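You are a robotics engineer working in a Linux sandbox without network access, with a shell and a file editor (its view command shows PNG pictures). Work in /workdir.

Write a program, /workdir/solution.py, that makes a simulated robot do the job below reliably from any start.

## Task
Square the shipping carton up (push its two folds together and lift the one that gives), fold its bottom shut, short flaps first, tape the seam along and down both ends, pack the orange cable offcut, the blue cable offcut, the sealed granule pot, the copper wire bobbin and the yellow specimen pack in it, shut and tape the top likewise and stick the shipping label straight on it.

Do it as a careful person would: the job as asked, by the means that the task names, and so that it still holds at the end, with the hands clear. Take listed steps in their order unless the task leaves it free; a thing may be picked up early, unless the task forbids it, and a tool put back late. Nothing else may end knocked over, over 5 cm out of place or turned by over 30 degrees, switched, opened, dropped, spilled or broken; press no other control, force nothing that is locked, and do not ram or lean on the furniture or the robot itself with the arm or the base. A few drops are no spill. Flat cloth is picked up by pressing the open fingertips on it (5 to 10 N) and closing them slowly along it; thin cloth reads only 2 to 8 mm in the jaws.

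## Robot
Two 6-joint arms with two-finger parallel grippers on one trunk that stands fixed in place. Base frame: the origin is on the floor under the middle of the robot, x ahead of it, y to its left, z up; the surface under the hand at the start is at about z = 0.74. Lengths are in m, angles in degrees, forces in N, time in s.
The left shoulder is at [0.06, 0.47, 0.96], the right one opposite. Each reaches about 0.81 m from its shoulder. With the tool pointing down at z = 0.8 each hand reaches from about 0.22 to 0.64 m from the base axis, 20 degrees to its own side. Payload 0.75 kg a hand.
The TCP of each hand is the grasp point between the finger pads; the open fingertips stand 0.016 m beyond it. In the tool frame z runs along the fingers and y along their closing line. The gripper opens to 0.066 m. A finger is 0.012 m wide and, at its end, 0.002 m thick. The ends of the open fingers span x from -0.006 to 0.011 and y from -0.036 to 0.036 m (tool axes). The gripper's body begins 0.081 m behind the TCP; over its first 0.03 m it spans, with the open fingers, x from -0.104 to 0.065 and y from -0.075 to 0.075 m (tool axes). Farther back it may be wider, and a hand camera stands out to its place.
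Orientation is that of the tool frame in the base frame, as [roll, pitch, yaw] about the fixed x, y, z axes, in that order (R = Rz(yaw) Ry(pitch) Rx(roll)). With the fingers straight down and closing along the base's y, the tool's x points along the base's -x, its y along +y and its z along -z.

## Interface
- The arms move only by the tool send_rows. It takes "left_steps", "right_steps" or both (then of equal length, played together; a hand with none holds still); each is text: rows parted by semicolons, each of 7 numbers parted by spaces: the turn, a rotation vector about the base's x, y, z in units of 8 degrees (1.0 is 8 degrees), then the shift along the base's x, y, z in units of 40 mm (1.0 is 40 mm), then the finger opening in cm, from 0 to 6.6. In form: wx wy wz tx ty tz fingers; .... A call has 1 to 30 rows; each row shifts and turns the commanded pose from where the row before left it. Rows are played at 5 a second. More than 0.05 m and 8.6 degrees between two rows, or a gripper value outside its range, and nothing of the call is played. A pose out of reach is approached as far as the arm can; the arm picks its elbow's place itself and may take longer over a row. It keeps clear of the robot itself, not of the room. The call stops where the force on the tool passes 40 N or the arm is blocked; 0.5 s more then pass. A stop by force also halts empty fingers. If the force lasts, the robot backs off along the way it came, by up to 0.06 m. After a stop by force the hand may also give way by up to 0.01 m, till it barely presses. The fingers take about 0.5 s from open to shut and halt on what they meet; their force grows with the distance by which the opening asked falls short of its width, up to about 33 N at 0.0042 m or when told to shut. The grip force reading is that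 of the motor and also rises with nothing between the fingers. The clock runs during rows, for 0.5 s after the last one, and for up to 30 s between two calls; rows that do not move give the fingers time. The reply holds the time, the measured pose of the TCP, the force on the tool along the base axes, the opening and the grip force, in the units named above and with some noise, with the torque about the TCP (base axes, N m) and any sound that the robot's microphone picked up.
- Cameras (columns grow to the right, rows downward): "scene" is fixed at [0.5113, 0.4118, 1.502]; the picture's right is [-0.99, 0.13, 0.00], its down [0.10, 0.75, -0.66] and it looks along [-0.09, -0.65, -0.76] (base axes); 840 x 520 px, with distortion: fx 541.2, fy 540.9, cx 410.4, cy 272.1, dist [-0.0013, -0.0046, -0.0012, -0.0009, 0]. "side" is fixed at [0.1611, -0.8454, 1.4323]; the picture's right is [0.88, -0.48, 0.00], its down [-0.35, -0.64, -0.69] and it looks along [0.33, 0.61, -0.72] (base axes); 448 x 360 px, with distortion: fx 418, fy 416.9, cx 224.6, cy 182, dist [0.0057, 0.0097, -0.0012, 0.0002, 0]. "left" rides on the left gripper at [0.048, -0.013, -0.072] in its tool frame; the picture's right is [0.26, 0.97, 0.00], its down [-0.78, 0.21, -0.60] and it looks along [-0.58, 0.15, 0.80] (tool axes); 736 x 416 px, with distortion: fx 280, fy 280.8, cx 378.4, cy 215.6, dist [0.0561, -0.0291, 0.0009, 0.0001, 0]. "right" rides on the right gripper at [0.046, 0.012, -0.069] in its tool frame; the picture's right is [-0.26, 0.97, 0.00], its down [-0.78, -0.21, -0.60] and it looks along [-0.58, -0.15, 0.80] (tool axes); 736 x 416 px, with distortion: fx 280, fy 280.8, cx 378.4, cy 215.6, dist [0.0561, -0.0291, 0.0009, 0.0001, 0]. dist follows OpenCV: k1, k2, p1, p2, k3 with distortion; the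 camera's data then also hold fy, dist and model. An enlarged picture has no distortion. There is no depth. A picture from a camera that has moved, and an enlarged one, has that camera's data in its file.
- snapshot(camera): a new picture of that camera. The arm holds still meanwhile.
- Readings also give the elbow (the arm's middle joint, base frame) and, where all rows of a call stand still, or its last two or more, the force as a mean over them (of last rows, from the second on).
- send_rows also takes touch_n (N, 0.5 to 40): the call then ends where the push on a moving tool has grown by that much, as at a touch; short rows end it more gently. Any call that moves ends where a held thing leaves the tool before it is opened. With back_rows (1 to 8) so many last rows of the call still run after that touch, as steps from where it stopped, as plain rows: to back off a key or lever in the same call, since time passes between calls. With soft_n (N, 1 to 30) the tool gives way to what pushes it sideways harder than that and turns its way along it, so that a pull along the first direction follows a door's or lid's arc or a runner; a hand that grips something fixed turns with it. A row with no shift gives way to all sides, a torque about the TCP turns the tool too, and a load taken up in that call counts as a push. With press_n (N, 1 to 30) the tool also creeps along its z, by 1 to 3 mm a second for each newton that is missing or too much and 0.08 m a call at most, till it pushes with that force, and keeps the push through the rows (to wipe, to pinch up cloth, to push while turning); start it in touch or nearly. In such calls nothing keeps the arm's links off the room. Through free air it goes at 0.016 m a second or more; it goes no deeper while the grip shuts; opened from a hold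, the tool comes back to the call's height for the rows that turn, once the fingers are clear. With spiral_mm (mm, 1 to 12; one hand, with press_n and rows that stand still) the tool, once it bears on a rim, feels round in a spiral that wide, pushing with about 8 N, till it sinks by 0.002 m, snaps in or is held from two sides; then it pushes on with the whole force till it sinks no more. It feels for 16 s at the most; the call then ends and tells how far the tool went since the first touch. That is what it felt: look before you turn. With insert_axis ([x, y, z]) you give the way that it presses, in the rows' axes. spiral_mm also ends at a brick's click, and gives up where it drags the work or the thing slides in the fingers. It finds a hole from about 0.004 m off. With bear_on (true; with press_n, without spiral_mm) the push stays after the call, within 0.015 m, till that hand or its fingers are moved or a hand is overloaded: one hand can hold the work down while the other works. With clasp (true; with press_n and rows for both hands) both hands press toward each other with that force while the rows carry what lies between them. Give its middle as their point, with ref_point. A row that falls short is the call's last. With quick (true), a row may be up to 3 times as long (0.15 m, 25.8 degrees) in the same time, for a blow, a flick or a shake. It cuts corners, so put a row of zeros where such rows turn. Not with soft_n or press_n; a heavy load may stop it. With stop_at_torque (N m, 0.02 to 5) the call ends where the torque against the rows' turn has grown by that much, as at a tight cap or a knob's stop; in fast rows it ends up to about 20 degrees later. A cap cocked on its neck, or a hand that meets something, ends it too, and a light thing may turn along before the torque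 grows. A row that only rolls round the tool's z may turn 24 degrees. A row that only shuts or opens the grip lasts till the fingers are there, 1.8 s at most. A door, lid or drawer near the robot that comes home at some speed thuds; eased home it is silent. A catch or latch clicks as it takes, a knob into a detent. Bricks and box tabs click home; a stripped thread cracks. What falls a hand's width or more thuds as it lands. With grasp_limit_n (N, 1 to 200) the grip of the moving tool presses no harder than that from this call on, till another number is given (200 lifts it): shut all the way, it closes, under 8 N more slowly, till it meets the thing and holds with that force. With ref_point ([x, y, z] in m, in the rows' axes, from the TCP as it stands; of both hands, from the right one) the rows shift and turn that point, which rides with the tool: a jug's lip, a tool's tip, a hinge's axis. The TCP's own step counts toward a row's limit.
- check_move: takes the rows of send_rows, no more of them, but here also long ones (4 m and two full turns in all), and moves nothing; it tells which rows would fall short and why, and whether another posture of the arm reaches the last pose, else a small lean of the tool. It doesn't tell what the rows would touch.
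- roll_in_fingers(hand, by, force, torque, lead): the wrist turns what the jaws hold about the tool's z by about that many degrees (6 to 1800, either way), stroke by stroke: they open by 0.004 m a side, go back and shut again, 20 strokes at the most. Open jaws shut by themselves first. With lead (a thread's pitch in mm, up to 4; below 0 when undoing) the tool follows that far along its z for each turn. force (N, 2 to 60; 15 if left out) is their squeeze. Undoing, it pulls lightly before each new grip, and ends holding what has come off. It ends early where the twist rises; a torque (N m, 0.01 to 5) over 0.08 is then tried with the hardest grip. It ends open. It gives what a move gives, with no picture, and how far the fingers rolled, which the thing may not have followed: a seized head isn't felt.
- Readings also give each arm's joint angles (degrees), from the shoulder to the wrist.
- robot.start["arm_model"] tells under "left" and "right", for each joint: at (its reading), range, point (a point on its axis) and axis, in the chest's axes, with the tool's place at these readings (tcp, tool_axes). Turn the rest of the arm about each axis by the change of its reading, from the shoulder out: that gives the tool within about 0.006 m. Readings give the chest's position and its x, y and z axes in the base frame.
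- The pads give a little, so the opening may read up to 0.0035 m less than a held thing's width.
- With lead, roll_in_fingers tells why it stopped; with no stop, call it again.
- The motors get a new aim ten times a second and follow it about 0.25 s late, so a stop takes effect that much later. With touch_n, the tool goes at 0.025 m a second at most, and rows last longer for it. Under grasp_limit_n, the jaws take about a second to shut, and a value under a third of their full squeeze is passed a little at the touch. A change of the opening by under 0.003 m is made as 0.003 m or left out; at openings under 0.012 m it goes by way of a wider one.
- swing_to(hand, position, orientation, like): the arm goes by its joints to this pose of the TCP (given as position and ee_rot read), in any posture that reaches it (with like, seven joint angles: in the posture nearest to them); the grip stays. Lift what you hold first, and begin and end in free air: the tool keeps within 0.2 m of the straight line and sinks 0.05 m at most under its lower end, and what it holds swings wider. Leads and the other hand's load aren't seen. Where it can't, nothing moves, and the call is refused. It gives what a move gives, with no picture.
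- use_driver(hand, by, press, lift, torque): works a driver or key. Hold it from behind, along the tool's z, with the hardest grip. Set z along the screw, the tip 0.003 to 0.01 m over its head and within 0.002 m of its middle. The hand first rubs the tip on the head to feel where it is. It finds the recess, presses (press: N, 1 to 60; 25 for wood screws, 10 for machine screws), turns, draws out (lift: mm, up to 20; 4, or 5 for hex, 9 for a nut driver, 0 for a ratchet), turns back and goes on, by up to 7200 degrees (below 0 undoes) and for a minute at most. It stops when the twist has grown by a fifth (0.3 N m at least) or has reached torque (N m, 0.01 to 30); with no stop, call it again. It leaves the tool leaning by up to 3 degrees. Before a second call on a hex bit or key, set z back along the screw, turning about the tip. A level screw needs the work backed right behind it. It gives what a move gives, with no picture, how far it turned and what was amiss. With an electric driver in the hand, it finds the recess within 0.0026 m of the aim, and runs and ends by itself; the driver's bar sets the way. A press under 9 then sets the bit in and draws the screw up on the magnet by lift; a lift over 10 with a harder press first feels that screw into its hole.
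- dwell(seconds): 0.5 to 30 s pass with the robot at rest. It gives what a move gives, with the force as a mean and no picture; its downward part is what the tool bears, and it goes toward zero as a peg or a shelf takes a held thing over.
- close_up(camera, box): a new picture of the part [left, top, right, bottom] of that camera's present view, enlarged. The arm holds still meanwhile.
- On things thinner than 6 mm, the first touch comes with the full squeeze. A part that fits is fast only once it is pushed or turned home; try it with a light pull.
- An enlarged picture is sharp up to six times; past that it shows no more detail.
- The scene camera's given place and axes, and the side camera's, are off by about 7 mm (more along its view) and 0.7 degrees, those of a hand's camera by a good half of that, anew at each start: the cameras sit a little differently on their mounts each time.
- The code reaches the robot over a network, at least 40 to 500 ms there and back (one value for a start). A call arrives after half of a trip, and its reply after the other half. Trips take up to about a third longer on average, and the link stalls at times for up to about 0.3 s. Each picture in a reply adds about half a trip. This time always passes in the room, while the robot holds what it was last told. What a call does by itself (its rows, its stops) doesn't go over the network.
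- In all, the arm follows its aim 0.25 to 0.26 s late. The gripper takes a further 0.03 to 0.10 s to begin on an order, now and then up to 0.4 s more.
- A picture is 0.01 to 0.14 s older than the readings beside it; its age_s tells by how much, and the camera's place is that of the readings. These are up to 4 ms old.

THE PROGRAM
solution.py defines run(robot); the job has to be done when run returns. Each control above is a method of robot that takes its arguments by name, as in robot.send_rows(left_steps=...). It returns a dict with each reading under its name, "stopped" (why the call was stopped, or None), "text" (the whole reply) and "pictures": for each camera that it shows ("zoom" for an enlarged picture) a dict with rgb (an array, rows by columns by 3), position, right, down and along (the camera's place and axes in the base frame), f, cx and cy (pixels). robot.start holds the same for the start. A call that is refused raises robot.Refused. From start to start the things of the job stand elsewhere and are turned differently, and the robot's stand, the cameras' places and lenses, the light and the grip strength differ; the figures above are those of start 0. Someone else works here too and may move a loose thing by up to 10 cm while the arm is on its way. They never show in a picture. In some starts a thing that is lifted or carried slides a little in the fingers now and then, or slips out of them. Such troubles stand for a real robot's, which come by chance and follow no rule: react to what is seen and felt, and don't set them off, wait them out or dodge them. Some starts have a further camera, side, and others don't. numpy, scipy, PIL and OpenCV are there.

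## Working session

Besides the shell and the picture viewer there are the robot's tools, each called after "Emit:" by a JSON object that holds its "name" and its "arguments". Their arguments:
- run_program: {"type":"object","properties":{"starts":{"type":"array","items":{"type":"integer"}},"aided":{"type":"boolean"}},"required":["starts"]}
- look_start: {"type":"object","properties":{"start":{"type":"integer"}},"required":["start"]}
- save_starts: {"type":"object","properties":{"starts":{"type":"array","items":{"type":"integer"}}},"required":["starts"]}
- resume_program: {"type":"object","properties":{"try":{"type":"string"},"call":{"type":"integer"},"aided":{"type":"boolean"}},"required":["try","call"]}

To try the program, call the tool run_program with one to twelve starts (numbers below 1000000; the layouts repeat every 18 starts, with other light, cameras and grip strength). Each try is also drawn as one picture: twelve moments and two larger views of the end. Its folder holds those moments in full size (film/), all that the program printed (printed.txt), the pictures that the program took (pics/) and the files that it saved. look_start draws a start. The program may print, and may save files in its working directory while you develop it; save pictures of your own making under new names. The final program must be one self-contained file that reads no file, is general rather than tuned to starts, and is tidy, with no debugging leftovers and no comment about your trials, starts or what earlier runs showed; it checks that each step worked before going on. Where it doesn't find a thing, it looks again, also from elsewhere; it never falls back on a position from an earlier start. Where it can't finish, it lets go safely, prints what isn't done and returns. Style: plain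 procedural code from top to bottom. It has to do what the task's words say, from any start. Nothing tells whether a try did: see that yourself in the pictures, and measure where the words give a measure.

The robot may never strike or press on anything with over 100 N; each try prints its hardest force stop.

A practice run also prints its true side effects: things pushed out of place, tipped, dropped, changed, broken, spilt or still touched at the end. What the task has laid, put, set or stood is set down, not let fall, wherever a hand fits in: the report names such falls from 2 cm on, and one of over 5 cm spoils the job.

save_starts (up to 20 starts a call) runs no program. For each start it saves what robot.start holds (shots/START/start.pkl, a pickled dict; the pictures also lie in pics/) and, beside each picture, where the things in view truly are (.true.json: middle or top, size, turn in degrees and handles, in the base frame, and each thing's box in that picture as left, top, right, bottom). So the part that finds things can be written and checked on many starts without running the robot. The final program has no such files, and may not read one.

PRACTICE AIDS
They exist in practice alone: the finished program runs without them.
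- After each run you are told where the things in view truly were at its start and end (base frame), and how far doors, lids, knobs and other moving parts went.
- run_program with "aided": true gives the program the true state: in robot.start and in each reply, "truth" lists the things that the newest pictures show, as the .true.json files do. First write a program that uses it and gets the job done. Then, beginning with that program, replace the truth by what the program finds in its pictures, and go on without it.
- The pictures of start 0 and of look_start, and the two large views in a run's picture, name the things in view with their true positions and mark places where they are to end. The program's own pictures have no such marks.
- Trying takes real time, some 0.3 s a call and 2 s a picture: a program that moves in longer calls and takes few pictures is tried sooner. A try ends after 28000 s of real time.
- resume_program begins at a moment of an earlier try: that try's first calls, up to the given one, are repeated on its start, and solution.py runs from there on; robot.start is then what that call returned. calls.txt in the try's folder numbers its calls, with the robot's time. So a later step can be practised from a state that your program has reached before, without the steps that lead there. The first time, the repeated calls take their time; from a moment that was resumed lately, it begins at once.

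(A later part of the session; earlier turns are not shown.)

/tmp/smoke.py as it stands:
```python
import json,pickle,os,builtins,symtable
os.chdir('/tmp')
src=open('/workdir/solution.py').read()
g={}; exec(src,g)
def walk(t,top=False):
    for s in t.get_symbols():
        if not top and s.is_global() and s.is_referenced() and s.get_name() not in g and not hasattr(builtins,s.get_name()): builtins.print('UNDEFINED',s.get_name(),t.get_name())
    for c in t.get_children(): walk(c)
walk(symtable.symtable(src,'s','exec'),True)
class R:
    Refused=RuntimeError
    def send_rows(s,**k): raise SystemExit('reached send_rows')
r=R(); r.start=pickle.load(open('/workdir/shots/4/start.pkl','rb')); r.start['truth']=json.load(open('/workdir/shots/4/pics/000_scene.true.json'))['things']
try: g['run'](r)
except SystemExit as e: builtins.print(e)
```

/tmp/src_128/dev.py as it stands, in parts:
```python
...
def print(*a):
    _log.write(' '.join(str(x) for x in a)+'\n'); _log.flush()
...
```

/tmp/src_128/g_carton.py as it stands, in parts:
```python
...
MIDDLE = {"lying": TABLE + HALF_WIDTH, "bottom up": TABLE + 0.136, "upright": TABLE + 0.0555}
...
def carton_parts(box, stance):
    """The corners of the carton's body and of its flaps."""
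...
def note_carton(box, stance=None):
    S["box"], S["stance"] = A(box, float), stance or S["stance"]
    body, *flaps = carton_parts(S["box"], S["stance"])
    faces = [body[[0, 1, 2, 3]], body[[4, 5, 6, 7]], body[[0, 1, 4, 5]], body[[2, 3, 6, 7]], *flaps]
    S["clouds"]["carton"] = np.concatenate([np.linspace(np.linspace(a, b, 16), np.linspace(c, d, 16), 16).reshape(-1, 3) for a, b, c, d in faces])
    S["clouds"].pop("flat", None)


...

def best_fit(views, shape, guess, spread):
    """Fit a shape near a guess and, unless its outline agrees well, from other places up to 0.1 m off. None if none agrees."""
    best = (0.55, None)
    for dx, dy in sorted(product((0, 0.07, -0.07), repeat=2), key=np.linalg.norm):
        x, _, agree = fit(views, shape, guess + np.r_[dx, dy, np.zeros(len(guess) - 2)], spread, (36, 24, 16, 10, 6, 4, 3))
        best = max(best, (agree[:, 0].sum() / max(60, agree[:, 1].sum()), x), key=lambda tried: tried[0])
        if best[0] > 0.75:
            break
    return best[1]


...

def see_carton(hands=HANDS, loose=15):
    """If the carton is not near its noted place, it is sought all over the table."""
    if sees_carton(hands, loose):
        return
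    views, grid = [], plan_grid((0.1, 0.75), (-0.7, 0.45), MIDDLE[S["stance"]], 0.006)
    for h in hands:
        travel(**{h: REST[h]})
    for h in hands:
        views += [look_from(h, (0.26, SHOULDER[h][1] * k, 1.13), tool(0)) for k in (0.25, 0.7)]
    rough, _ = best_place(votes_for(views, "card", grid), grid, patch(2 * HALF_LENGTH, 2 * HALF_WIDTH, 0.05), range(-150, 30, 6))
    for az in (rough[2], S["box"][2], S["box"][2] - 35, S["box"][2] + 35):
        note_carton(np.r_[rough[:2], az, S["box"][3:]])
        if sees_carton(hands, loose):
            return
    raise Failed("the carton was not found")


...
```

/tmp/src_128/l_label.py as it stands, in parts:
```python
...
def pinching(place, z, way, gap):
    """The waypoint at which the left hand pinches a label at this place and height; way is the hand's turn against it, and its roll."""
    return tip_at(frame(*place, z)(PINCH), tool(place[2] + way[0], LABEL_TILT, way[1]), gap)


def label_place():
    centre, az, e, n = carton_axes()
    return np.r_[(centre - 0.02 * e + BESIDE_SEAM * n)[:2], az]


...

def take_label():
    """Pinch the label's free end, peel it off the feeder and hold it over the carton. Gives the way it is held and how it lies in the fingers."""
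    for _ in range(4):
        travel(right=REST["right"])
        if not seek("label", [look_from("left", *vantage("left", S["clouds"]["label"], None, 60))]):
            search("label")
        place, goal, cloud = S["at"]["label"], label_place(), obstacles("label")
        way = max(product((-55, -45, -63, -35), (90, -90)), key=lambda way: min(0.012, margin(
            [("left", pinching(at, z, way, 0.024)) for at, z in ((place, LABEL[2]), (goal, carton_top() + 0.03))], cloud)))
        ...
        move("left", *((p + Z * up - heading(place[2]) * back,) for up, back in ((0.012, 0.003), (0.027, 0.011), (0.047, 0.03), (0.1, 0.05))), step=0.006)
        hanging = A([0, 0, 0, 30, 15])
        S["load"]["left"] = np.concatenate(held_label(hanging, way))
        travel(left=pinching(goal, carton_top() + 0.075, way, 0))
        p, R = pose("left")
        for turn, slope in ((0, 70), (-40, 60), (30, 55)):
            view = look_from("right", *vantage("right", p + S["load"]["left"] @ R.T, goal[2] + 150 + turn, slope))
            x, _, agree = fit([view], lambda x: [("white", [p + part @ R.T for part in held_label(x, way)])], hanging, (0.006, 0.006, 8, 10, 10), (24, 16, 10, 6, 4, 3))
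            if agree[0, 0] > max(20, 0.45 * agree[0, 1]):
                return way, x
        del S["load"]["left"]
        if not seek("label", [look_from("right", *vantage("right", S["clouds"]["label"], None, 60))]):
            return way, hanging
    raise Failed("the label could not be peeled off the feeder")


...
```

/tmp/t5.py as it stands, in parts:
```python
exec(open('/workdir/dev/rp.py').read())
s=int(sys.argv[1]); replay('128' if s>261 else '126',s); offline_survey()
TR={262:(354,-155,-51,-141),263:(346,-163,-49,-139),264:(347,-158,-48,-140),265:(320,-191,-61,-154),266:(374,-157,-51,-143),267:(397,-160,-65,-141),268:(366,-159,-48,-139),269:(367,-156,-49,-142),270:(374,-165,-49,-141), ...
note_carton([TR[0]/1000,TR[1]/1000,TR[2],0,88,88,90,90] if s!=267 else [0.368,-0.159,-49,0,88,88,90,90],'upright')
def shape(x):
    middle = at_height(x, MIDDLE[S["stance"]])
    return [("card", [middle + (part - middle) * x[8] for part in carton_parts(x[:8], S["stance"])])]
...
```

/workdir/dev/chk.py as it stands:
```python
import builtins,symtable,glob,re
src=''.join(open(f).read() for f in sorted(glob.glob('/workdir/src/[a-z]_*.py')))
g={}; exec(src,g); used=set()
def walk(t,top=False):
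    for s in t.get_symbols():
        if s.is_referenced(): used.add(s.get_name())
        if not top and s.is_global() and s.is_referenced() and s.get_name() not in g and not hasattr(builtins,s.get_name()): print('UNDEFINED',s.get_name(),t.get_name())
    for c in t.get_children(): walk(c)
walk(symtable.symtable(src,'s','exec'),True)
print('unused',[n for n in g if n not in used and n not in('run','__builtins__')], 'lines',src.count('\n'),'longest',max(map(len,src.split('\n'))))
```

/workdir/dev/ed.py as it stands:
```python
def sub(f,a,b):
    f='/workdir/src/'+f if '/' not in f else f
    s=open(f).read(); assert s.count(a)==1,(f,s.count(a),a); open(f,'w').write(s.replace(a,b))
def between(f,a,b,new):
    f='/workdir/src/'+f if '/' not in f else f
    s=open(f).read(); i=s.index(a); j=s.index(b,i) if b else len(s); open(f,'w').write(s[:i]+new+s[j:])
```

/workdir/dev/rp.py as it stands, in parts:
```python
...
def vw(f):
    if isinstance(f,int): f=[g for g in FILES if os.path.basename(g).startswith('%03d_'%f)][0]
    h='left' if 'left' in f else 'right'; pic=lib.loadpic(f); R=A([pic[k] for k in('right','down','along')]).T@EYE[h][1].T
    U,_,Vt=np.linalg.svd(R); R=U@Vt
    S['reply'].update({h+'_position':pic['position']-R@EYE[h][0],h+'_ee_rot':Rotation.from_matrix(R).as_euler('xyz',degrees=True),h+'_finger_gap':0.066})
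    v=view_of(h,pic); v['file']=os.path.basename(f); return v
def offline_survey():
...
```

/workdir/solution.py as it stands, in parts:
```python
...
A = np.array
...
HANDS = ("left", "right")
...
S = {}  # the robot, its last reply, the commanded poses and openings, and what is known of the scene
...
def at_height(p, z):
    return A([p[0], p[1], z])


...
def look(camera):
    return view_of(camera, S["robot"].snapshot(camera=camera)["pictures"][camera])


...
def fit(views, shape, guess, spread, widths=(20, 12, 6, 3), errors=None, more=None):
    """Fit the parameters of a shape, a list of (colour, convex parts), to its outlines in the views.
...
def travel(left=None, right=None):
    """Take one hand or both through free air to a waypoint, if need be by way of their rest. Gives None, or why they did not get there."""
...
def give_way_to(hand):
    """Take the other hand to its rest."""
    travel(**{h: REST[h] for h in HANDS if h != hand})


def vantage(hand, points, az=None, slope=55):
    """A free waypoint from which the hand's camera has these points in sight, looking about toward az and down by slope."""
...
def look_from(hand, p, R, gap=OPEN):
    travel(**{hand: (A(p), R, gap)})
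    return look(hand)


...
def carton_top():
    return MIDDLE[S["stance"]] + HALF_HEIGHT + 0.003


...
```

```bash
cd /workdir; python - <<'E'
exec(open('dev/ed.py').read())
between('g_carton.py','def best_fit(','def see_carton(','''def best_fit(views, shape, guess, spread, least=60):
    """Fit a shape near a guess and, unless its outline agrees well, from other places up to 0.1 m off. None if none agrees.

    Where fewer than least points of the outline are in sight, the missing ones count against the fit."""
    best = (0.55, None)
    for dx, dy in sorted(product((0, 0.07, -0.07), repeat=2), key=np.linalg.norm):
        x, _, agree = fit(views, shape, guess + np.r_[dx, dy, np.zeros(len(guess) - 2)], spread, (36, 24, 16, 10, 6, 4, 3))
        best = max(best, (agree[:, 0].sum() / max(least, agree[:, 1].sum()), x), key=lambda tried: tried[0])
        if best[0] > 0.75:
            break
    return best[1]


def carton_in(views, loose, least=60):
    """The carton's pose and flap angles in these views, or None. The flaps may be as many degrees from their noted angles as loose says."""
    def shape(x):
        """Its seeming size is fitted too, since the cameras' distance is not known exactly."""
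        middle = at_height(x, MIDDLE[S["stance"]])
        return [("card", [middle + (part - middle) * x[8] for part in carton_parts(x[:8], S["stance"])])]

    spread = [0.03, 0.03, 10, 0.3 if S["stance"] == "upright" else 6, *[loose] * 4, 0.015]
    box = best_fit(views, shape, np.r_[S["box"], 0.98], spread, least)
    return None if box is None else box[:8]


def sees_carton(hands=HANDS, loose=15):
    """Look at the carton and note its pose and how its flaps stand."""
    for turn, slope in ((0, 50), (25, 60), (-25, 40)):
        travel(**{h: vantage(h, S["clouds"]["carton"], {"left": -75, "right": 80}[h] + turn, slope) for h in hands})
        box = carton_in([look(h) for h in hands], loose)
        if box is not None:
            note_carton(box)
            return True
    return False


''')
sub('l_label.py','''def take_label():''','''def follow_carton(view, way):
    """If the view of the held label shows that the carton has shifted under it, note the new pose and bring the label over it."""
    box = carton_in([view], loose=1, least=170)
    if box is not None and (np.linalg.norm(box[:2] - S["box"][:2]) > 0.01 or abs(box[2] - S["box"][2]) > 3):
        note_carton(box)
        give_way_to("left")
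        travel(left=pinching(label_place(), carton_top() + 0.075, way, 0))


def take_label():''')
sub('l_label.py','''            if agree[0, 0] > max(20, 0.45 * agree[0, 1]):
                return way, x''','''            if agree[0, 0] > max(20, 0.45 * agree[0, 1]):
                follow_carton(view, way)
                return way, x''')
E
cat src/[a-z]_*.py > solution.py; python dev/chk.py; diff /tmp/solution_128.py solution.py
python - <<'E'
s=open('/tmp/t5.py').read()
s=s[:s.index('def shape')]+'''
import time
F=FILES[:-2] if s==267 else FILES
a=carton_in([vw(k) for k in F[-9:-7]],20); k=A([1000,1000,1]); V=[vw(F[-4])]; out=[]
for d in ((0,0,0),(0.03,-0.01,15),(-0.05,0.05,-8)):
    note_carton(a+np.r_[d,np.zeros(5)]); t=time.time(); b=carton_in(V,1,170)
    out.append(None if b is None else np.round((b-a)[:3]*k,1).tolist())
print(s,out,round(time.time()-t,1),flush=True)
'''
open('/tmp/t6.py','w').write(s)
E
export OMP_NUM_THREADS=1 OPENBLAS_NUM_THREADS=1; time (echo 267 262 263 264 265 266 268 269 270 271 272 276 252 253 255 256 257 258 259 260 261 | xargs -n1 -P2 timeout 100 python /tmp/t6.py)
```

```text
unused [] lines 2025 longest 168
1157,1158c1157,1160
< def best_fit(views, shape, guess, spread):
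<     """Fit a shape near a guess and, unless its outline agrees well, from other places up to 0.1 m off. None if none agrees."""
---
> def best_fit(views, shape, guess, spread, least=60):
>     """Fit a shape near a guess and, unless its outline agrees well, from other places up to 0.1 m off. None if none agrees.
> 
>     Where fewer than least points of the outline are in sight, the missing ones count against the fit."""
1162c1164
<         best = max(best, (agree[:, 0].sum() / max(60, agree[:, 1].sum()), x), key=lambda tried: tried[0])
---
>         best = max(best, (agree[:, 0].sum() / max(least, agree[:, 1].sum()), x), key=lambda tried: tried[0])
1168,1169c1170,1171
< def sees_carton(hands=HANDS, loose=15):
<     """Look at the carton and note its pose and how its flaps stand; they may be as many degrees from their noted angles as loose says."""
---
> def carton_in(views, loose, least=60):
>     """The carton's pose and flap angles in these views, or None. The flaps may be as many degrees from their noted angles as loose says."""
1175a1178,1183
>     box = best_fit(views, shape, np.r_[S["box"], 0.98], spread, least)
>     return None if box is None else box[:8]
> 
> 
> def sees_carton(hands=HANDS, loose=15):
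>     """Look at the carton and note its pose and how its flaps stand."""
1178c1186
<         box = best_fit([look(h) for h in hands], shape, np.r_[S["box"], 0.98], spread)
---
>         box = carton_in([look(h) for h in hands], loose)
1180c1188
<             note_carton(box[:8])
---
>             note_carton(box)
1868a1877,1885
> def follow_carton(view, way):
>     """If the view of the held label shows that the carton has shifted under it, note the new pose and bring the label over it."""
>     box = carton_in([view], loose=1, least=170)
>     if box is not None and (np.linalg.norm(box[:2] - S["box"][:2]) > 0.01 or abs(box[2] - S["box"][2]) > 3):
>         note_carton(box)
>         give_way_to("left")
>         travel(left=pinching(label_place(), carton_top() + 0.075, way, 0))
> 
> 
1892a1910
>                 follow_carton(view, way)
262 [None, None, None] 0.4
search copper wire bobbin
267 [[35.9, -1.4, -16.1], [35.9, -1.5, -16.1], [36.0, -1.5, -16.2]] 0.3
264 [None, None, None] 0.4
search copper wire bobbin
263 [None, None, None] 0.4
265 [[1.0, 0.1, 0.4], [1.0, -0.0, 0.5], [1.1, 0.2, 0.3]] 0.3
266 [[1.2, 0.9, 0.2], [1.3, 0.5, 0.4], [1.2, 1.0, 0.2]] 0.3
268 [None, None, None] 0.3
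269 [[-0.8, 3.0, 0.1], [-0.6, 2.8, 0.2], [-0.8, 3.1, 0.1]] 0.3
270 [None, None, None] 0.3
271 [[-0.5, 1.8, 0.9], [-0.4, 1.5, 1.0], [-0.5, 1.9, 0.9]] 0.3
272 [[-0.8, 3.6, -0.2], [-0.8, 3.5, -0.1], [-0.8, 3.6, -0.2]] 0.3
search label
276 [[-0.9, 1.2, 0.3], [-0.9, 1.1, 0.4], [-0.9, 1.3, 0.2]] 0.3
252 [None, None, None] 0.4
253 [[-1.6, 5.2, -0.8], [-1.2, 4.4, -0.4], [-1.9, 5.5, -0.9]] 0.4
255 [None, None, None] 0.4
256 [[-1.5, 3.5, -0.5], [-1.2, 2.8, -0.1], [-1.5, 3.4, -0.4]] 0.4
257 [None, None, None] 0.4
258 [[-1.0, -0.6, 0.5], [-1.0, -0.7, 0.5], [-1.1, -0.5, 0.4]] 0.4
259 [None, None, None] 0.4
260 [None, None, None] 0.4
261 [[-1.4, 1.0, 0.4], [-1.3, 0.9, 0.4], [-1.4, 1.0, 0.4]] 0.4
real	1m11.372s
user	2m13.182s
sys	0m2.154s
```

```bash
cd /workdir; grep -n "^def obstacles" -A78 solution.py; python - <<'E'
s=open('/tmp/t5.py').read()
s=s[:s.index('def shape')].replace('; offline_survey()','; offline_survey()')+'''
def shape(x):
    middle = at_height(x, MIDDLE[S["stance"]])
    return [("card", [middle + (part - middle) * x[8] for part in carton_parts(x[:8], S["stance"])])]
F=FILES[:-2] if s==267 else FILES
a=carton_in([vw(k) for k in F[-9:-7]],20); k=A([1000,1000,1]); out=[]
for f in (F[-8],F[-2]):
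  V=[vw(f)]
  for d in ((0,0,0),(0.03,-0.01,15)):
    note_carton(a+np.r_[d,np.zeros(5)]); b=carton_in(V,1,170)
    out.append(None if b is None else np.round((b-a)[:3]*k,1).tolist())
  note_carton(a); out.append(fit(V,shape,np.r_[a,0.98],[0.03,0.03,10,0.3,1,1,1,1,0.015],(36,24,16,10,6,4,3))[2].sum(0).tolist())
print(s,out,flush=True)
'''
open('/tmp/t7.py','w').write(s)
E
export OMP_NUM_THREADS=1 OPENBLAS_NUM_THREADS=1; echo 267 262 263 264 268 270 252 255 257 259 260 265 | xargs -n1 -P2 timeout 100 python /tmp/t7.py
```

```text
723:def obstacles(*without):
724-    """Points on all known things but the named ones."""
725-    return np.concatenate([cloud for name, cloud in S["clouds"].items() if name not in without])
726-
727-
728-def apart(points, cloud):
729-    return cKDTree(cloud).query(points)[0].min()
730-
731-
732-def room(p, R, gap, cloud):
733-    """How far the hand at this pose is from a cloud of points, and its body from the table."""
734-    q = (cloud[np.abs(cloud - p + 0.1 * R[:, 2]).max(1) < 0.22] - p) @ R
735-    back = np.clip((TIP - q[:, 2]) / 0.075, 0, 1)
736-    fingers = np.max([np.abs(q[:, 0] - 0.002) - 0.009 - 0.006 * back, np.abs(q[:, 1]) - gap / 2 - 0.003 - 0.033 * back, np.abs(q[:, 2] + 0.03) - 0.046], 0)
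737-    body = np.maximum(BODY[:, :1] - q, q - BODY[:, 1:]).max(2)
738-    return min(fingers.min(initial=0.1), body.min(initial=0.1), p[2] + (BODY_CORNERS @ R[2]).min() - TABLE)
739-
740-
741-def margin(poses, cloud):
742-    """The least leeway and room of some (hand, waypoint) pairs."""
743-    return min(min(leeway(h, p, R), room(p, R, gap, cloud) + 0.005) for h, (p, R, gap) in poses)
744-
745-
746-def raised(hand, p, R, z):
747-    """The point above p at height z, drawn toward the shoulder until the arm reaches it."""
748-    p = at_height(p, max(z, p[2]))
749-    for _ in range(12):
750-        p = p + at_height(SHOULDER[hand] - p, 0) * 0.03 * (joints_for(hand, p, R)[1] > STRETCH - 0.012)
751-    return p, R
752-
753-
754-def route(hand, p, R, gap=None):
755-    """Waypoints to a pose that keep the hand and its load clear of all known things, with no more of a detour than need be."""
756-    ends, cloud, load = [S["aim"][hand], (A(p), R)], obstacles(), S["load"].get(hand)
757-    tree = load is not None and cKDTree(cloud)
758-
759-    def clear(q, Q):
760-        return min(room(q, Q, S["gap"][hand] if gap is None else gap, cloud), tree.query(q + load @ Q.T)[0].min() if tree else 1)
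761-
762-    def lack(q, Q, _):
763-        """How much room and leeway a waypoint lacks. Near its ends a way may pass as closely as they lie."""
764-        wanted = min(0.025, *(close + 0.15 * np.linalg.norm(np.r_[q - e, turn_between(Q, E) / 500]) for (e, E), close in zip(ends, at_ends)))
765-        return max(0, wanted - clear(q, Q)), max(0, least_leeway - leeway(hand, q, Q))
766-
767-    at_ends, least_leeway = [clear(*end) - 0.003 for end in ends], min(0.006, *(leeway(hand, *end) - 0.003 for end in ends))
768-    low, high = sorted(e[2] for e, _ in ends)
769-    levels, best = [low + rise for rise in (0.06, 0.12, 0.2) if low + rise < high] + [high + rise for rise in (0, 0.04, 0.08, 0.13, 0.19, 0.26)], (9, None)
770-    for level, back in [(None, 0), *product(levels, (0, 0.07))]:
771-        backed = [(e - back * E[:, 2] * reaches(hand, e - back * E[:, 2], E), E) for e, E in ends]
772-        stops = ends if level is None else [ends[0], backed[0], *(raised(hand, *end, level) for end in backed), backed[1], ends[1]]
773-        way = [point for a, b in zip(stops, stops[1:]) if a[1] is not b[1] or b is ends[1] or np.any(a[0] != b[0]) for point in arc(hand, a, *b, gap)]
774-        worst = np.max([lack(*point) for point in way], 0).sum()
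775-        if worst == 0:
776-            return way
777-        best = min(best, (worst + len(way) / 5000, way), key=lambda tried: tried[0])
778-    return best[1]
779-
780-
781-def travel(left=None, right=None):
782-    """Take one hand or both through free air to a waypoint, if need be by way of their rest. Gives None, or why they did not get there."""
783-    goals = {h: point for h, point in zip(HANDS, (left, right)) if point}
784-    for by_rest in (False, False, True):
785-        if by_rest:
786-            go(**{h: route(h, *REST[h][:2]) for h in goals})
787-        why = go(**{h: route(h, *point) for h, point in goals.items()})
788-        if not why or "out of reach" not in why:
789-            break
790-    if not why:
791-        for h in goals:
792-            rebase(h)
793-    return why
794-
795-
796-def give_way_to(hand):
797-    """Take the other hand to its rest."""
798-    travel(**{h: REST[h] for h in HANDS if h != hand})
799-
800-
801-def vantage(hand, points, az=None, slope=55):
262 [[-1.0, -0.8, 0.5], [-1.0, -0.8, 0.7], [141, 143], [1.1, 3.9, -0.5], [1.1, 3.8, -0.4], [145, 146]]
search copper wire bobbin
267 [[1.4, 0.6, -0.7], [1.2, 0.4, -0.4], [129, 142], [35.9, -4.1, -16.3], [35.9, -4.1, -16.3], [189, 201]]
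search copper wire bobbin
263 [[-1.5, -0.5, 0.3], [-1.5, -0.4, 0.3], [152, 158], [-0.2, 1.6, -0.6], [-0.2, 1.5, -0.4], [149, 155]]
264 [[-0.7, -2.9, 0.8], [-0.4, -2.8, 1.3], [124, 132], [-0.0, -1.7, 0.9], [0.2, -1.5, 1.1], [121, 135]]
268 [[0.6, -0.6, 0.6], [0.7, -0.7, 0.7], [124, 138], [1.0, -0.2, 0.3], [1.0, -0.2, 0.4], [130, 141]]
270 [[-0.7, -2.4, 0.7], [-0.5, -2.4, 0.9], [113, 114], [0.7, 0.2, 0.4], [0.8, 0.3, 0.5], [102, 118]]
252 [[-0.6, -4.1, -0.4], [-0.5, -3.7, -0.1], [127, 143], [0.4, -2.0, -1.0], [-0.0, -1.7, -0.8], [118, 137]]
255 [[0.1, -3.3, 0.5], [0.2, -3.2, 0.6], [135, 135], [-0.0, -3.4, 0.3], [0.2, -2.9, 0.5], [114, 134]]
259 [[-0.4, -2.7, 0.0], [-0.2, -2.3, 0.4], [134, 140], [0.1, -1.7, -0.2], [0.1, -1.8, -0.2], [135, 140]]
257 [[-1.0, -0.8, -0.1], [-1.0, -0.9, 0.0], [141, 143], [-1.2, -0.6, 0.2], [-1.2, -0.5, 0.5], [120, 142]]
260 [[1.4, -1.6, 0.3], [1.6, -1.4, 0.5], [132, 136], [2.2, -0.7, 0.8], [2.2, -0.7, 0.8], [131, 143]]
265 [[1.0, -0.5, -0.4], [1.0, -0.4, -0.4], [115, 131], [3.8, 4.5, -1.2], [3.5, 4.6, -1.0], [113, 131]]
```

```bash
cd /workdir; python - <<'E'
exec(open('dev/ed.py').read())
between('l_label.py','def follow_carton(','def take_label(','''def follow_carton(view, way):
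    """If the carton has shifted while the label was fetched, note its new pose and bring the label over it."""
    box = carton_in([view], loose=1, least=150)
    if box is None:
        box = carton_in([look_from("right", *vantage("right", S["clouds"]["carton"], 80, 50))], loose=1, least=150)
    if box is not None and (np.linalg.norm(box[:2] - S["box"][:2]) > 0.01 or abs(box[2] - S["box"][2]) > 3):
        note_carton(box)
        give_way_to("left")
        travel(left=pinching(label_place(), carton_top() + 0.075, way, 0))


''')
E
cat src/[a-z]_*.py > solution.py; python dev/chk.py; timeout 100 python /tmp/smoke.py | tail -5; sed -n '/^def follow_carton/,/^def stick_label/p' solution.py; cp solution.py /tmp/solution_129.py
```

```text
unused [] lines 2027 longest 168
reached send_rows
def follow_carton(view, way):
    """If the carton has shifted while the label was fetched, note its new pose and bring the label over it."""
    box = carton_in([view], loose=1, least=150)
    if box is None:
        box = carton_in([look_from("right", *vantage("right", S["clouds"]["carton"], 80, 50))], loose=1, least=150)
    if box is not None and (np.linalg.norm(box[:2] - S["box"][:2]) > 0.01 or abs(box[2] - S["box"][2]) > 3):
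        note_carton(box)
        give_way_to("left")
        travel(left=pinching(label_place(), carton_top() + 0.075, way, 0))


def take_label():
    """Pinch the label's free end, peel it off the feeder and hold it over the carton. Gives the way it is held and how it lies in the fingers."""
    for _ in range(4):
        travel(right=REST["right"])
        if not seek("label", [look_from("left", *vantage("left", S["clouds"]["label"], None, 60))]):
            search("label")
        place, goal, cloud = S["at"]["label"], label_place(), obstacles("label")
        way = max(product((-55, -45, -63, -35), (90, -90)), key=lambda way: min(0.012, margin(
            [("left", pinching(at, z, way, 0.024)) for at, z in ((place, LABEL[2]), (goal, carton_top() + 0.03))], cloud)))
        p, R, gap = pinching(place, LABEL[2] + 0.002, way, 0.024)
        if travel(left=(p - 0.04 * R[:, 2], R, gap)):
            continue
        settle(left=(p - 0.04 * R[:, 2], R))
        move("left", (p,), step=0.008, hold=1)
        grip("left", 0, hold=4)
        move("left", *((p + Z * up - heading(place[2]) * back,) for up, back in ((0.012, 0.003), (0.027, 0.011), (0.047, 0.03), (0.1, 0.05))), step=0.006)
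        hanging = A([0, 0, 0, 30, 15])
        S["load"]["left"] = np.concatenate(held_label(hanging, way))
        travel(left=pinching(goal, carton_top() + 0.075, way, 0))
        p, R = pose("left")
        for turn, slope in ((0, 70), (-40, 60), (30, 55)):
            view = look_from("right", *vantage("right", p + S["load"]["left"] @ R.T, goal[2] + 150 + turn, slope))
            x, _, agree = fit([view], lambda x: [("white", [p + part @ R.T for part in held_label(x, way)])], hanging, (0.006, 0.006, 8, 10, 10), (24, 16, 10, 6, 4, 3))
            if agree[0, 0] > max(20, 0.45 * agree[0, 1]):
                follow_carton(view, way)
                return way, x
        del S["load"]["left"]
        if not seek("label", [look_from("right", *vantage("right", S["clouds"]["label"], None, 60))]):
            return way, hanging
    raise Failed("the label could not be peeled off the feeder")


def stick_label():
```

Emit:
{"name": "run_program", "arguments": {"starts": [267,277,278,279,280,281,282,283,284,285,286,287], "aided": false}}

```text
start 267: the program ran to its end; ended at 1392 s after 592 calls; force stops 0; side effects: none; picture: runs/131_start267/film.png
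truly, at the start (base frame, m): shipping carton middle [0.36, -0.29, 0.742], turned -74.0 degrees; orange cable offcut middle [0.427, -0.047, 0.754], turned 128.0 degrees; shipping carton inside top [0.317, -0.302, 0.828], turned -74.0 degrees; blue cable offcut middle [0.447, 0.18, 0.752], turned 139.0 degrees; sealed granule pot middle [0.41, 0.07, 0.76], turned -81.0 degrees; copper wire bobbin middle [0.314, 0.13, 0.758], turned 86.0 degrees; yellow specimen pack middle [0.528, 0.076, 0.754], turned -81.0 degrees; shipping label middle [0.604, -0.094, 0.815], turned -70.0 degrees; shipping carton back wall middle [0.408, -0.453, 0.752], turned to 178.0 degrees (shut 90.0, open 0.0); shipping carton back top flap middle [0.498, -0.426, 0.752], turned to 0.0 degrees (shut 90.0, open 0.0); shipping carton right wall middle [0.418, -0.487, 0.745], turned to 2.0 degrees (shut 90.0, open 0.0); shipping carton back bottom flap middle [0.318, -0.479, 0.752], turned to 0.0 degrees (shut 90.0, open 0.0); shipping carton right top flap middle [0.504, -0.461, 0.745], turned to -0.0 degrees (shut 90.0, open 0.0); shipping carton right bottom flap middle [0.331, -0.512, 0.745], turned to -0.0 degrees (shut 90.0, open 0.0); shipping carton left wall middle [0.35, -0.256, 0.749], turned to 2.0 degrees (shut 90.0, open 0.0); shipping carton front top flap middle [0.45, -0.263, 0.742], turned to 0.0 degrees (shut 90.0, open 0.0)
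truly, at the end (base frame, m): shipping carton middle [0.43, -0.097, 0.792], turned -48.0 degrees; orange cable offcut middle [0.384, -0.103, 0.761], turned 132.0 degrees; shipping carton inside top [0.365, -0.155, 0.748], turned -48.0 degrees; blue cable offcut middle [0.313, -0.177, 0.759], turned 131.0 degrees; sealed granule pot middle [0.366, -0.165, 0.763], turned -160.0 degrees; copper wire bobbin middle [0.369, -0.162, 0.801], turned 8.0 degrees; yellow specimen pack middle [0.318, -0.109, 0.761], turned 43.0 degrees; shipping label middle [0.376, -0.108, 0.845], turned -140.0 degrees; shipping carton back top flap middle [0.333, -0.185, 0.843], turned to 90.0 degrees (shut 90.0, open 0.0); shipping carton right top flap middle [0.418, -0.214, 0.838], turned to 91.6 degrees (shut 90.0, open 0.0)
truly, parts that move: shipping carton back wall turns from 90 (shut) to 0 (open) degrees: 178 at the start, 45 to 178 on the way, 90.2 at the end; shipping carton back top flap turns from 90 (shut) to 0 (open) degrees: 0 at the start, -2.8 to 90.3 on the way, 90 at the end; shipping carton right wall turns from 90 (shut) to 0 (open) degrees: 2 at the start, 2 to 135 on the way, 89.8 at the end; shipping carton back bottom flap turns from 90 (shut) to 0 (open) degrees: 0 at the start, 0 to 90.3 on the way, 90 at the end; shipping carton right top flap turns from 90 (shut) to 0 (open) degrees: -0 at the start, -29.9 to 150.3 on the way, 91.6 at the end; shipping carton right bottom flap turns from 90 (shut) to 0 (open) degrees: -0 at the start, -32 to 148.9 on the way, 89.7 at the end; shipping carton left wall turns from 90 (shut) to 0 (open) degrees: 2 at the start, 2 to 135 on the way, 89.8 at the end; shipping carton front top flap turns from 90 (shut) to 0 (open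) degrees: 0 at the start, -0.6 to 90.4 on the way, 90.3 at the end
The carton is packed, taped and labelled.

start 277: the program ran to its end; ended at 1526 s after 606 calls; force stops 0; side effects: none; picture: runs/131_start277/film.png
truly, at the start (base frame, m): shipping carton middle [0.439, -0.29, 0.742], turned -89.0 degrees; orange cable offcut middle [0.369, 0.113, 0.754], turned -89.0 degrees; shipping carton inside top [0.395, -0.291, 0.828], turned -89.0 degrees; blue cable offcut middle [0.449, -0.012, 0.752], turned -10.0 degrees; sealed granule pot middle [0.495, 0.064, 0.76], turned 109.0 degrees; copper wire bobbin middle [0.409, -0.092, 0.758], turned 73.0 degrees; yellow specimen pack middle [0.644, 0.076, 0.754], turned 4.0 degrees; shipping label middle [0.599, -0.072, 0.815], turned -92.0 degrees; shipping carton left bottom flap middle [0.349, -0.256, 0.749], turned to 0.0 degrees (shut 90.0, open 0.0); shipping carton front bottom flap middle [0.345, -0.291, 0.742], turned to 0.0 degrees (shut 90.0, open 0.0); shipping carton left wall middle [0.439, -0.255, 0.749], turned to 2.0 degrees (shut 90.0, open 0.0); shipping carton left top flap middle [0.529, -0.254, 0.749], turned to 0.0 degrees (shut 90.0, open 0.0); shipping carton back bottom flap middle [0.347, -0.461, 0.752], turned to 0.0 degrees (shut 90.0, open 0.0); shipping carton front top flap middle [0.533, -0.289, 0.742], turned to 0.0 degrees (shut 90.0, open 0.0); shipping carton back wall middle [0.441, -0.46, 0.752], turned to 178.0 degrees (shut 90.0, open 0.0); shipping carton back top flap middle [0.535, -0.459, 0.752], turned to 0.0 degrees (shut 90.0, open 0.0)
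truly, at the end (base frame, m): shipping carton middle [0.451, -0.101, 0.792], turned -50.0 degrees; orange cable offcut middle [0.411, -0.106, 0.761], turned -50.0 degrees; shipping carton inside top [0.384, -0.157, 0.748], turned -50.0 degrees; blue cable offcut middle [0.329, -0.174, 0.759], turned -50.0 degrees; sealed granule pot middle [0.39, -0.165, 0.763], turned -2.0 degrees; copper wire bobbin middle [0.389, -0.165, 0.801], turned -34.0 degrees; yellow specimen pack middle [0.34, -0.102, 0.761], turned 41.0 degrees; shipping label middle [0.4, -0.112, 0.845], turned -142.0 degrees; shipping carton right top flap middle [0.434, -0.218, 0.838], turned to 91.5 degrees (shut 90.0, open 0.0); shipping carton back top flap middle [0.351, -0.186, 0.843], turned to 90.0 degrees (shut 90.0, open 0.0); shipping carton back wall middle [0.318, -0.214, 0.792], turned to 90.6 degrees (shut 90.0, open 0.0)
truly, parts that move: shipping carton left bottom flap turns from 90 (shut) to 0 (open) degrees: 0 at the start, -28.5 to 145.1 on the way, 89.7 at the end; shipping carton front bottom flap turns from 90 (shut) to 0 (open) degrees: 0 at the start, 0 to 90.3 on the way, 90 at the end; shipping carton left wall turns from 90 (shut) to 0 (open) degrees: 2 at the start, 2 to 135 on the way, 89.4 at the end; shipping carton left top flap turns from 90 (shut) to 0 (open) degrees: 0 at the start, -26.6 to 137.1 on the way, 90.2 at the end; shipping carton back bottom flap turns from 90 (shut) to 0 (open) degrees: 0 at the start, 0 to 90.4 on the way, 90 at the end; shipping carton front top flap turns from 90 (shut) to 0 (open) degrees: 0 at the start, -2.1 to 90.4 on the way, 90.3 at the end; shipping carton back wall turns from 90 (shut) to 0 (open) degrees: 178 at the start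, 45 to 178 on the way, 90.6 at the end; shipping carton back top flap turns from 90 (shut) to 0 (open) degrees: 0 at the start, -1.5 to 90.4 on the way, 90 at the end
The carton is packed, taped and labelled.

start 278: the program ran to its end; ended at 1387 s after 595 calls; force stops 0; side effects: none; picture: runs/131_start278/film.png
truly, at the start (base frame, m): shipping carton middle [0.424, -0.264, 0.742], turned -70.0 degrees; orange cable offcut middle [0.353, -0.02, 0.754], turned 29.0 degrees; shipping carton inside top [0.382, -0.28, 0.828], turned -70.0 degrees; blue cable offcut middle [0.502, 0.194, 0.752], turned 162.0 degrees; sealed granule pot middle [0.309, 0.091, 0.76], turned 156.0 degrees; copper wire bobbin middle [0.39, 0.097, 0.758], turned -88.0 degrees; yellow specimen pack middle [0.547, 0.108, 0.754], turned -70.0 degrees; shipping label middle [0.556, -0.01, 0.815], turned -91.0 degrees; shipping carton left bottom flap middle [0.328, -0.262, 0.749], turned to 0.0 degrees (shut 90.0, open 0.0); shipping carton left wall middle [0.412, -0.231, 0.749], turned to 2.0 degrees (shut 90.0, open 0.0); shipping carton front bottom flap middle [0.336, -0.296, 0.742], turned to 0.0 degrees (shut 90.0, open 0.0); shipping carton left top flap middle [0.497, -0.2, 0.749], turned to 0.0 degrees (shut 90.0, open 0.0); shipping carton front top flap middle [0.512, -0.232, 0.742], turned to 0.0 degrees (shut 90.0, open 0.0); label feeder middle [0.582, -0.011, 0.777], turned -91.0 degrees; shipping carton back bottom flap middle [0.394, -0.456, 0.752], turned to 0.0 degrees (shut 90.0, open 0.0); shipping carton back wall middle [0.483, -0.424, 0.752], turned to 178.0 degrees (shut 90.0, open 0.0)
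truly, at the end (base frame, m): shipping carton middle [0.432, -0.097, 0.792], turned -49.0 degrees; orange cable offcut middle [0.382, -0.102, 0.761], turned -48.0 degrees; shipping carton inside top [0.367, -0.154, 0.748], turned -49.0 degrees; blue cable offcut middle [0.311, -0.169, 0.759], turned -51.0 degrees; sealed granule pot middle [0.363, -0.159, 0.763], turned 13.0 degrees; copper wire bobbin middle [0.365, -0.159, 0.801], turned 162.0 degrees; yellow specimen pack middle [0.318, -0.103, 0.761], turned 42.0 degrees; shipping label middle [0.381, -0.111, 0.845], turned -139.0 degrees; red tape gun middle [0.466, -0.628, 0.769], turned 20.0 degrees; shipping carton right top flap middle [0.418, -0.213, 0.839], turned to 90.7 degrees (shut 90.0, open 0.0); shipping carton back top flap middle [0.334, -0.183, 0.843], turned to 89.9 degrees (shut 90.0, open 0.0); shipping carton back wall middle [0.302, -0.212, 0.792], turned to 90.4 degrees (shut 90.0, open 0.0)
truly, parts that move: shipping carton left bottom flap turns from 90 (shut) to 0 (open) degrees: 0 at the start, -27.6 to 144.7 on the way, 89.7 at the end; shipping carton left wall turns from 90 (shut) to 0 (open) degrees: 2 at the start, 2 to 135 on the way, 89.6 at the end; shipping carton front bottom flap turns from 90 (shut) to 0 (open) degrees: 0 at the start, 0 to 90.3 on the way, 90 at the end; shipping carton left top flap turns from 90 (shut) to 0 (open) degrees: 0 at the start, -30.1 to 137 on the way, 90.2 at the end; shipping carton front top flap turns from 90 (shut) to 0 (open) degrees: 0 at the start, -3 to 90.4 on the way, 90.3 at the end; shipping carton back bottom flap turns from 90 (shut) to 0 (open) degrees: 0 at the start, 0 to 90.3 on the way, 90 at the end; shipping carton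 back wall turns from 90 (shut) to 0 (open) degrees: 178 at the start, 45 to 178 on the way, 90.4 at the end; shipping carton back top flap turns from 90 (shut) to 0 (open) degrees: 0 at the start, -3.9 to 90.3 on the way, 89.9 at the end
The carton is packed, taped and labelled.

start 279: the program ran to its end; ended at 1109 s after 433 calls; force stops 0; side effects: none; picture: runs/131_start279/film.png
truly, at the start (base frame, m): shipping carton middle [0.42, -0.266, 0.742], turned -82.0 degrees; orange cable offcut middle [0.316, -0.094, 0.754], turned 11.0 degrees; shipping carton inside top [0.376, -0.272, 0.828], turned -82.0 degrees; blue cable offcut middle [0.381, 0.009, 0.752], turned -168.0 degrees; sealed granule pot middle [0.254, 0.07, 0.76], turned 144.0 degrees; copper wire bobbin middle [0.339, 0.16, 0.758], turned -112.0 degrees; yellow specimen pack middle [0.46, 0.145, 0.754], turned -30.0 degrees; shipping label middle [0.531, -0.001, 0.815], turned -116.0 degrees; shipping carton front bottom flap middle [0.327, -0.279, 0.742], turned to 0.0 degrees (shut 90.0, open 0.0); shipping carton left bottom flap middle [0.326, -0.243, 0.749], turned to 0.0 degrees (shut 90.0, open 0.0); shipping carton back bottom flap middle [0.35, -0.447, 0.752], turned to 0.0 degrees (shut 90.0, open 0.0); shipping carton left wall middle [0.416, -0.231, 0.749], turned to 2.0 degrees (shut 90.0, open 0.0); shipping carton back wall middle [0.443, -0.435, 0.752], turned to 178.0 degrees (shut 90.0, open 0.0); shipping carton right bottom flap middle [0.358, -0.481, 0.745], turned to -0.0 degrees (shut 90.0, open 0.0); shipping carton right wall middle [0.447, -0.47, 0.745], turned to 2.0 degrees (shut 90.0, open 0.0); shipping carton left top flap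 middle [0.505, -0.219, 0.749], turned to 0.0 degrees (shut 90.0, open 0.0)
truly, at the end (base frame, m): shipping carton middle [0.288, -0.221, 0.876], turned -47.0 degrees; orange cable offcut middle [0.269, 0.235, 0.754], turned 72.0 degrees; shipping carton inside top [0.351, -0.162, 0.921], turned -47.0 degrees; blue cable offcut middle [0.425, 0.263, 0.752], turned -140.0 degrees; sealed granule pot middle [0.371, 0.297, 0.76], turned 142.0 degrees; copper wire bobbin middle [0.339, 0.16, 0.758], turned -112.0 degrees; yellow specimen pack middle [0.46, 0.145, 0.754], turned -30.0 degrees; shipping label middle [0.531, -0.001, 0.815], turned -116.0 degrees; red tape gun middle [0.435, -0.666, 0.769], turned -13.0 degrees; shipping carton right bottom flap middle [0.406, -0.22, 0.923], turned to 90.1 degrees (shut 90.0, open 0.0); shipping carton front bottom flap middle [0.319, -0.191, 0.927], turned to 90.0 degrees (shut 90.0, open 0.0); shipping carton right wall middle [0.435, -0.251, 0.876], turned to 89.4 degrees (shut 90.0, open 0.0); shipping carton left wall middle [0.269, -0.073, 0.876], turned to 89.4 degrees (shut 90.0, open 0.0); shipping carton left bottom flap middle [0.298, -0.105, 0.923], turned to 90.2 degrees (shut 90.0, open 0.0); shipping carton front top flap middle [0.288, -0.22, 0.783], turned to 0.9 degrees (shut 90.0, open 0.0)
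truly, parts that move: shipping carton front bottom flap turns from 90 (shut) to 0 (open) degrees: 0 at the start, 0 to 90.3 on the way, 90 at the end; shipping carton left bottom flap turns from 90 (shut) to 0 (open) degrees: 0 at the start, -29.3 to 144.2 on the way, 90.2 at the end; shipping carton back bottom flap turns from 90 (shut) to 0 (open) degrees: 0 at the start, 0 to 90.3 on the way, 90.3 at the end; shipping carton left wall turns from 90 (shut) to 0 (open) degrees: 2 at the start, 2 to 135 on the way, 89.4 at the end; shipping carton back wall turns from 90 (shut) to 0 (open) degrees: 178 at the start, 45 to 178 on the way, 90.6 at the end; shipping carton right bottom flap turns from 90 (shut) to 0 (open) degrees: -0 at the start, -33.2 to 147.9 on the way, 90.1 at the end; shipping carton right wall turns from 90 (shut) to 0 (open) degrees: 2 at the start, 2 to 135 on the way, 89.4 at the end; shipping carton left top flap turns from 90 (shut) to 0 (open) degrees: 0 at the start, 0 to 0 on the way, -0 at the end
Stopped, since the tape does not lie all along the seam and down both ends. Not done: tape its bottom, stand it upright, pack the five things, fold its top shut, tape its top, label it.

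start 280: the program ran to its end; ended at 1365 s after 524 calls; force stops 0; side effects: none; picture: runs/131_start280/film.png
truly, at the start (base frame, m): shipping carton middle [0.279, -0.11, 0.742], turned -70.0 degrees; orange cable offcut middle [0.301, 0.115, 0.754], turned -6.0 degrees; shipping carton inside top [0.237, -0.125, 0.828], turned -70.0 degrees; blue cable offcut middle [0.282, 0.196, 0.752], turned -2.0 degrees; sealed granule pot middle [0.409, 0.287, 0.76], turned -14.0 degrees; copper wire bobbin middle [0.368, 0.366, 0.758], turned 136.0 degrees; yellow specimen pack middle [0.59, 0.231, 0.754], turned 167.0 degrees; shipping label middle [0.436, 0.139, 0.815], turned -85.0 degrees; shipping carton left top flap middle [0.351, -0.046, 0.749], turned to 0.0 degrees (shut 90.0, open 0.0); shipping carton front top flap middle [0.367, -0.078, 0.742], turned to 0.0 degrees (shut 90.0, open 0.0); shipping carton left wall middle [0.267, -0.077, 0.749], turned to 2.0 degrees (shut 90.0, open 0.0); label feeder middle [0.462, 0.142, 0.777], turned -85.0 degrees; shipping carton back top flap middle [0.426, -0.237, 0.752], turned to 0.0 degrees (shut 90.0, open 0.0); shipping carton left bottom flap middle [0.183, -0.108, 0.749], turned to 0.0 degrees (shut 90.0, open 0.0); shipping carton back wall middle [0.337, -0.269, 0.752], turned to 178.0 degrees (shut 90.0, open 0.0); shipping carton front bottom flap middle [0.191, -0.142, 0.742], turned to 0.0 degrees (shut 90.0, open 0.0)
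truly, at the end (base frame, m): shipping carton middle [0.418, -0.098, 0.792], turned -51.0 degrees; orange cable offcut middle [0.373, -0.107, 0.761], turned -49.0 degrees; shipping carton inside top [0.351, -0.153, 0.748], turned -51.0 degrees; blue cable offcut middle [0.296, -0.167, 0.759], turned -51.0 degrees; sealed granule pot middle [0.352, -0.159, 0.763], turned -127.0 degrees; copper wire bobbin middle [0.354, -0.157, 0.801], turned 22.0 degrees; yellow specimen pack middle [0.305, -0.102, 0.761], turned -140.0 degrees; shipping label middle [0.366, -0.107, 0.845], turned -141.0 degrees; red tape gun middle [0.431, -0.525, 0.769], turned -25.0 degrees; label feeder middle [0.466, 0.158, 0.777], turned -90.0 degrees; shipping carton right top flap middle [0.401, -0.216, 0.838], turned to 91.0 degrees (shut 90.0, open 0.0); shipping carton back top flap middle [0.319, -0.184, 0.843], turned to 89.9 degrees (shut 90.0, open 0.0); shipping carton back wall middle [0.286, -0.211, 0.792], turned to 91.1 degrees (shut 90.0, open 0.0); shipping carton right wall middle [0.429, -0.249, 0.792], turned to 88.9 degrees (shut 90.0, open 0.0)
truly, parts that move: shipping carton left top flap turns from 90 (shut) to 0 (open) degrees: 0 at the start, -27.3 to 137 on the way, 90.1 at the end; shipping carton front top flap turns from 90 (shut) to 0 (open) degrees: 0 at the start, -2.6 to 90.4 on the way, 90.3 at the end; shipping carton left wall turns from 90 (shut) to 0 (open) degrees: 2 at the start, 2 to 135 on the way, 88.9 at the end; shipping carton back top flap turns from 90 (shut) to 0 (open) degrees: 0 at the start, -3.4 to 90.3 on the way, 89.9 at the end; shipping carton left bottom flap turns from 90 (shut) to 0 (open) degrees: 0 at the start, -28.3 to 143.6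 on the way, 89.7 at the end; shipping carton back wall turns from 90 (shut) to 0 (open) degrees: 178 at the start, 45 to 178 on the way, 91.1 at the end; shipping carton front bottom flap turns from 90 (shut) to 0 (open) degrees: 0 at the start, 0 to 90.3 on the way, 90 at the end; shipping carton right bottom flap turns from 90 (shut) to 0 (open) degrees: -0 at the start, -33.2 to 147.9 on the way, 89.7 at the end
The carton is packed, taped and labelled.

start 281: the program ran to its end; ended at 1458 s after 586 calls; force stops 0; side effects: none; picture: runs/131_start281/film.png
truly, at the start (base frame, m): shipping carton middle [0.416, -0.225, 0.742], turned -86.0 degrees; orange cable offcut middle [0.327, -0.038, 0.754], turned 175.0 degrees; shipping carton inside top [0.372, -0.228, 0.828], turned -86.0 degrees; blue cable offcut middle [0.324, 0.02, 0.752], turned -4.0 degrees; sealed granule pot middle [0.553, 0.209, 0.76], turned 15.0 degrees; copper wire bobbin middle [0.291, 0.143, 0.758], turned -104.0 degrees; yellow specimen pack middle [0.388, 0.102, 0.754], turned 77.0 degrees; shipping label middle [0.502, 0.06, 0.815], turned -113.0 degrees; shipping carton left wall middle [0.414, -0.19, 0.749], turned to 2.0 degrees (shut 90.0, open 0.0); shipping carton left bottom flap middle [0.324, -0.197, 0.749], turned to 0.0 degrees (shut 90.0, open 0.0); shipping carton front bottom flap middle [0.323, -0.232, 0.742], turned to 0.0 degrees (shut 90.0, open 0.0); label feeder middle [0.526, 0.05, 0.777], turned -113.0 degrees; shipping carton left top flap middle [0.503, -0.183, 0.749], turned to 0.0 degrees (shut 90.0, open 0.0); shipping carton front top flap middle [0.51, -0.218, 0.742], turned to 0.0 degrees (shut 90.0, open 0.0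); shipping carton back wall middle [0.429, -0.394, 0.752], turned to 178.0 degrees (shut 90.0, open 0.0); shipping carton back bottom flap middle [0.335, -0.402, 0.752], turned to 0.0 degrees (shut 90.0, open 0.0)
truly, at the end (base frame, m): shipping carton middle [0.421, -0.114, 0.792], turned -49.0 degrees; orange cable offcut middle [0.376, -0.12, 0.761], turned -48.0 degrees; shipping carton inside top [0.355, -0.171, 0.748], turned -49.0 degrees; blue cable offcut middle [0.297, -0.19, 0.759], turned 131.0 degrees; sealed granule pot middle [0.353, -0.176, 0.763], turned -94.0 degrees; copper wire bobbin middle [0.359, -0.173, 0.801], turned 142.0 degrees; yellow specimen pack middle [0.302, -0.12, 0.761], turned 43.0 degrees; shipping label middle [0.369, -0.124, 0.845], turned -141.0 degrees; red tape gun middle [0.434, -0.655, 0.769], turned 28.0 degrees; shipping carton right top flap middle [0.407, -0.232, 0.838], turned to 91.4 degrees (shut 90.0, open 0.0); shipping carton back top flap middle [0.324, -0.202, 0.843], turned to 89.9 degrees (shut 90.0, open 0.0); shipping carton back wall middle [0.292, -0.23, 0.792], turned to 91.2 degrees (shut 90.0, open 0.0); shipping carton right wall middle [0.436, -0.264, 0.792], turned to 88.8 degrees (shut 90.0, open 0.0)
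truly, parts that move: shipping carton left wall turns from 90 (shut) to 0 (open) degrees: 2 at the start, 2 to 135 on the way, 88.8 at the end; shipping carton left bottom flap turns from 90 (shut) to 0 (open) degrees: 0 at the start, -29 to 145 on the way, 89.7 at the end; shipping carton front bottom flap turns from 90 (shut) to 0 (open) degrees: 0 at the start, 0 to 90.3 on the way, 90 at the end; shipping carton left top flap turns from 90 (shut) to 0 (open) degrees: 0 at the start, -1.1 to 137 on the way, 90.4 at the end; shipping carton front top flap turns from 90 (shut) to 0 (open) degrees: 0 at the start, -3.9 to 90.4 on the way, 90.3 at the end; shipping carton back wall turns from 90 (shut) to 0 (open) degrees: 178 at the start, 45 to 178 on the way, 91.2 at the end; shipping carton back bottom flap turns from 90 (shut) to 0 (open) degrees: 0 at the start, 0 to 90.3 on the way, 90 at the end; shipping carton right bottom flap turns from 90 (shut) to 0 (open) degrees: -0 at the start, -32.6 to 149.6 on the way, 89.7 at the end
The carton is packed, taped and labelled.

start 282: the program ran to its end; ended at 1406 s after 600 calls; force stops 0; side effects: none; picture: runs/131_start282/film.png
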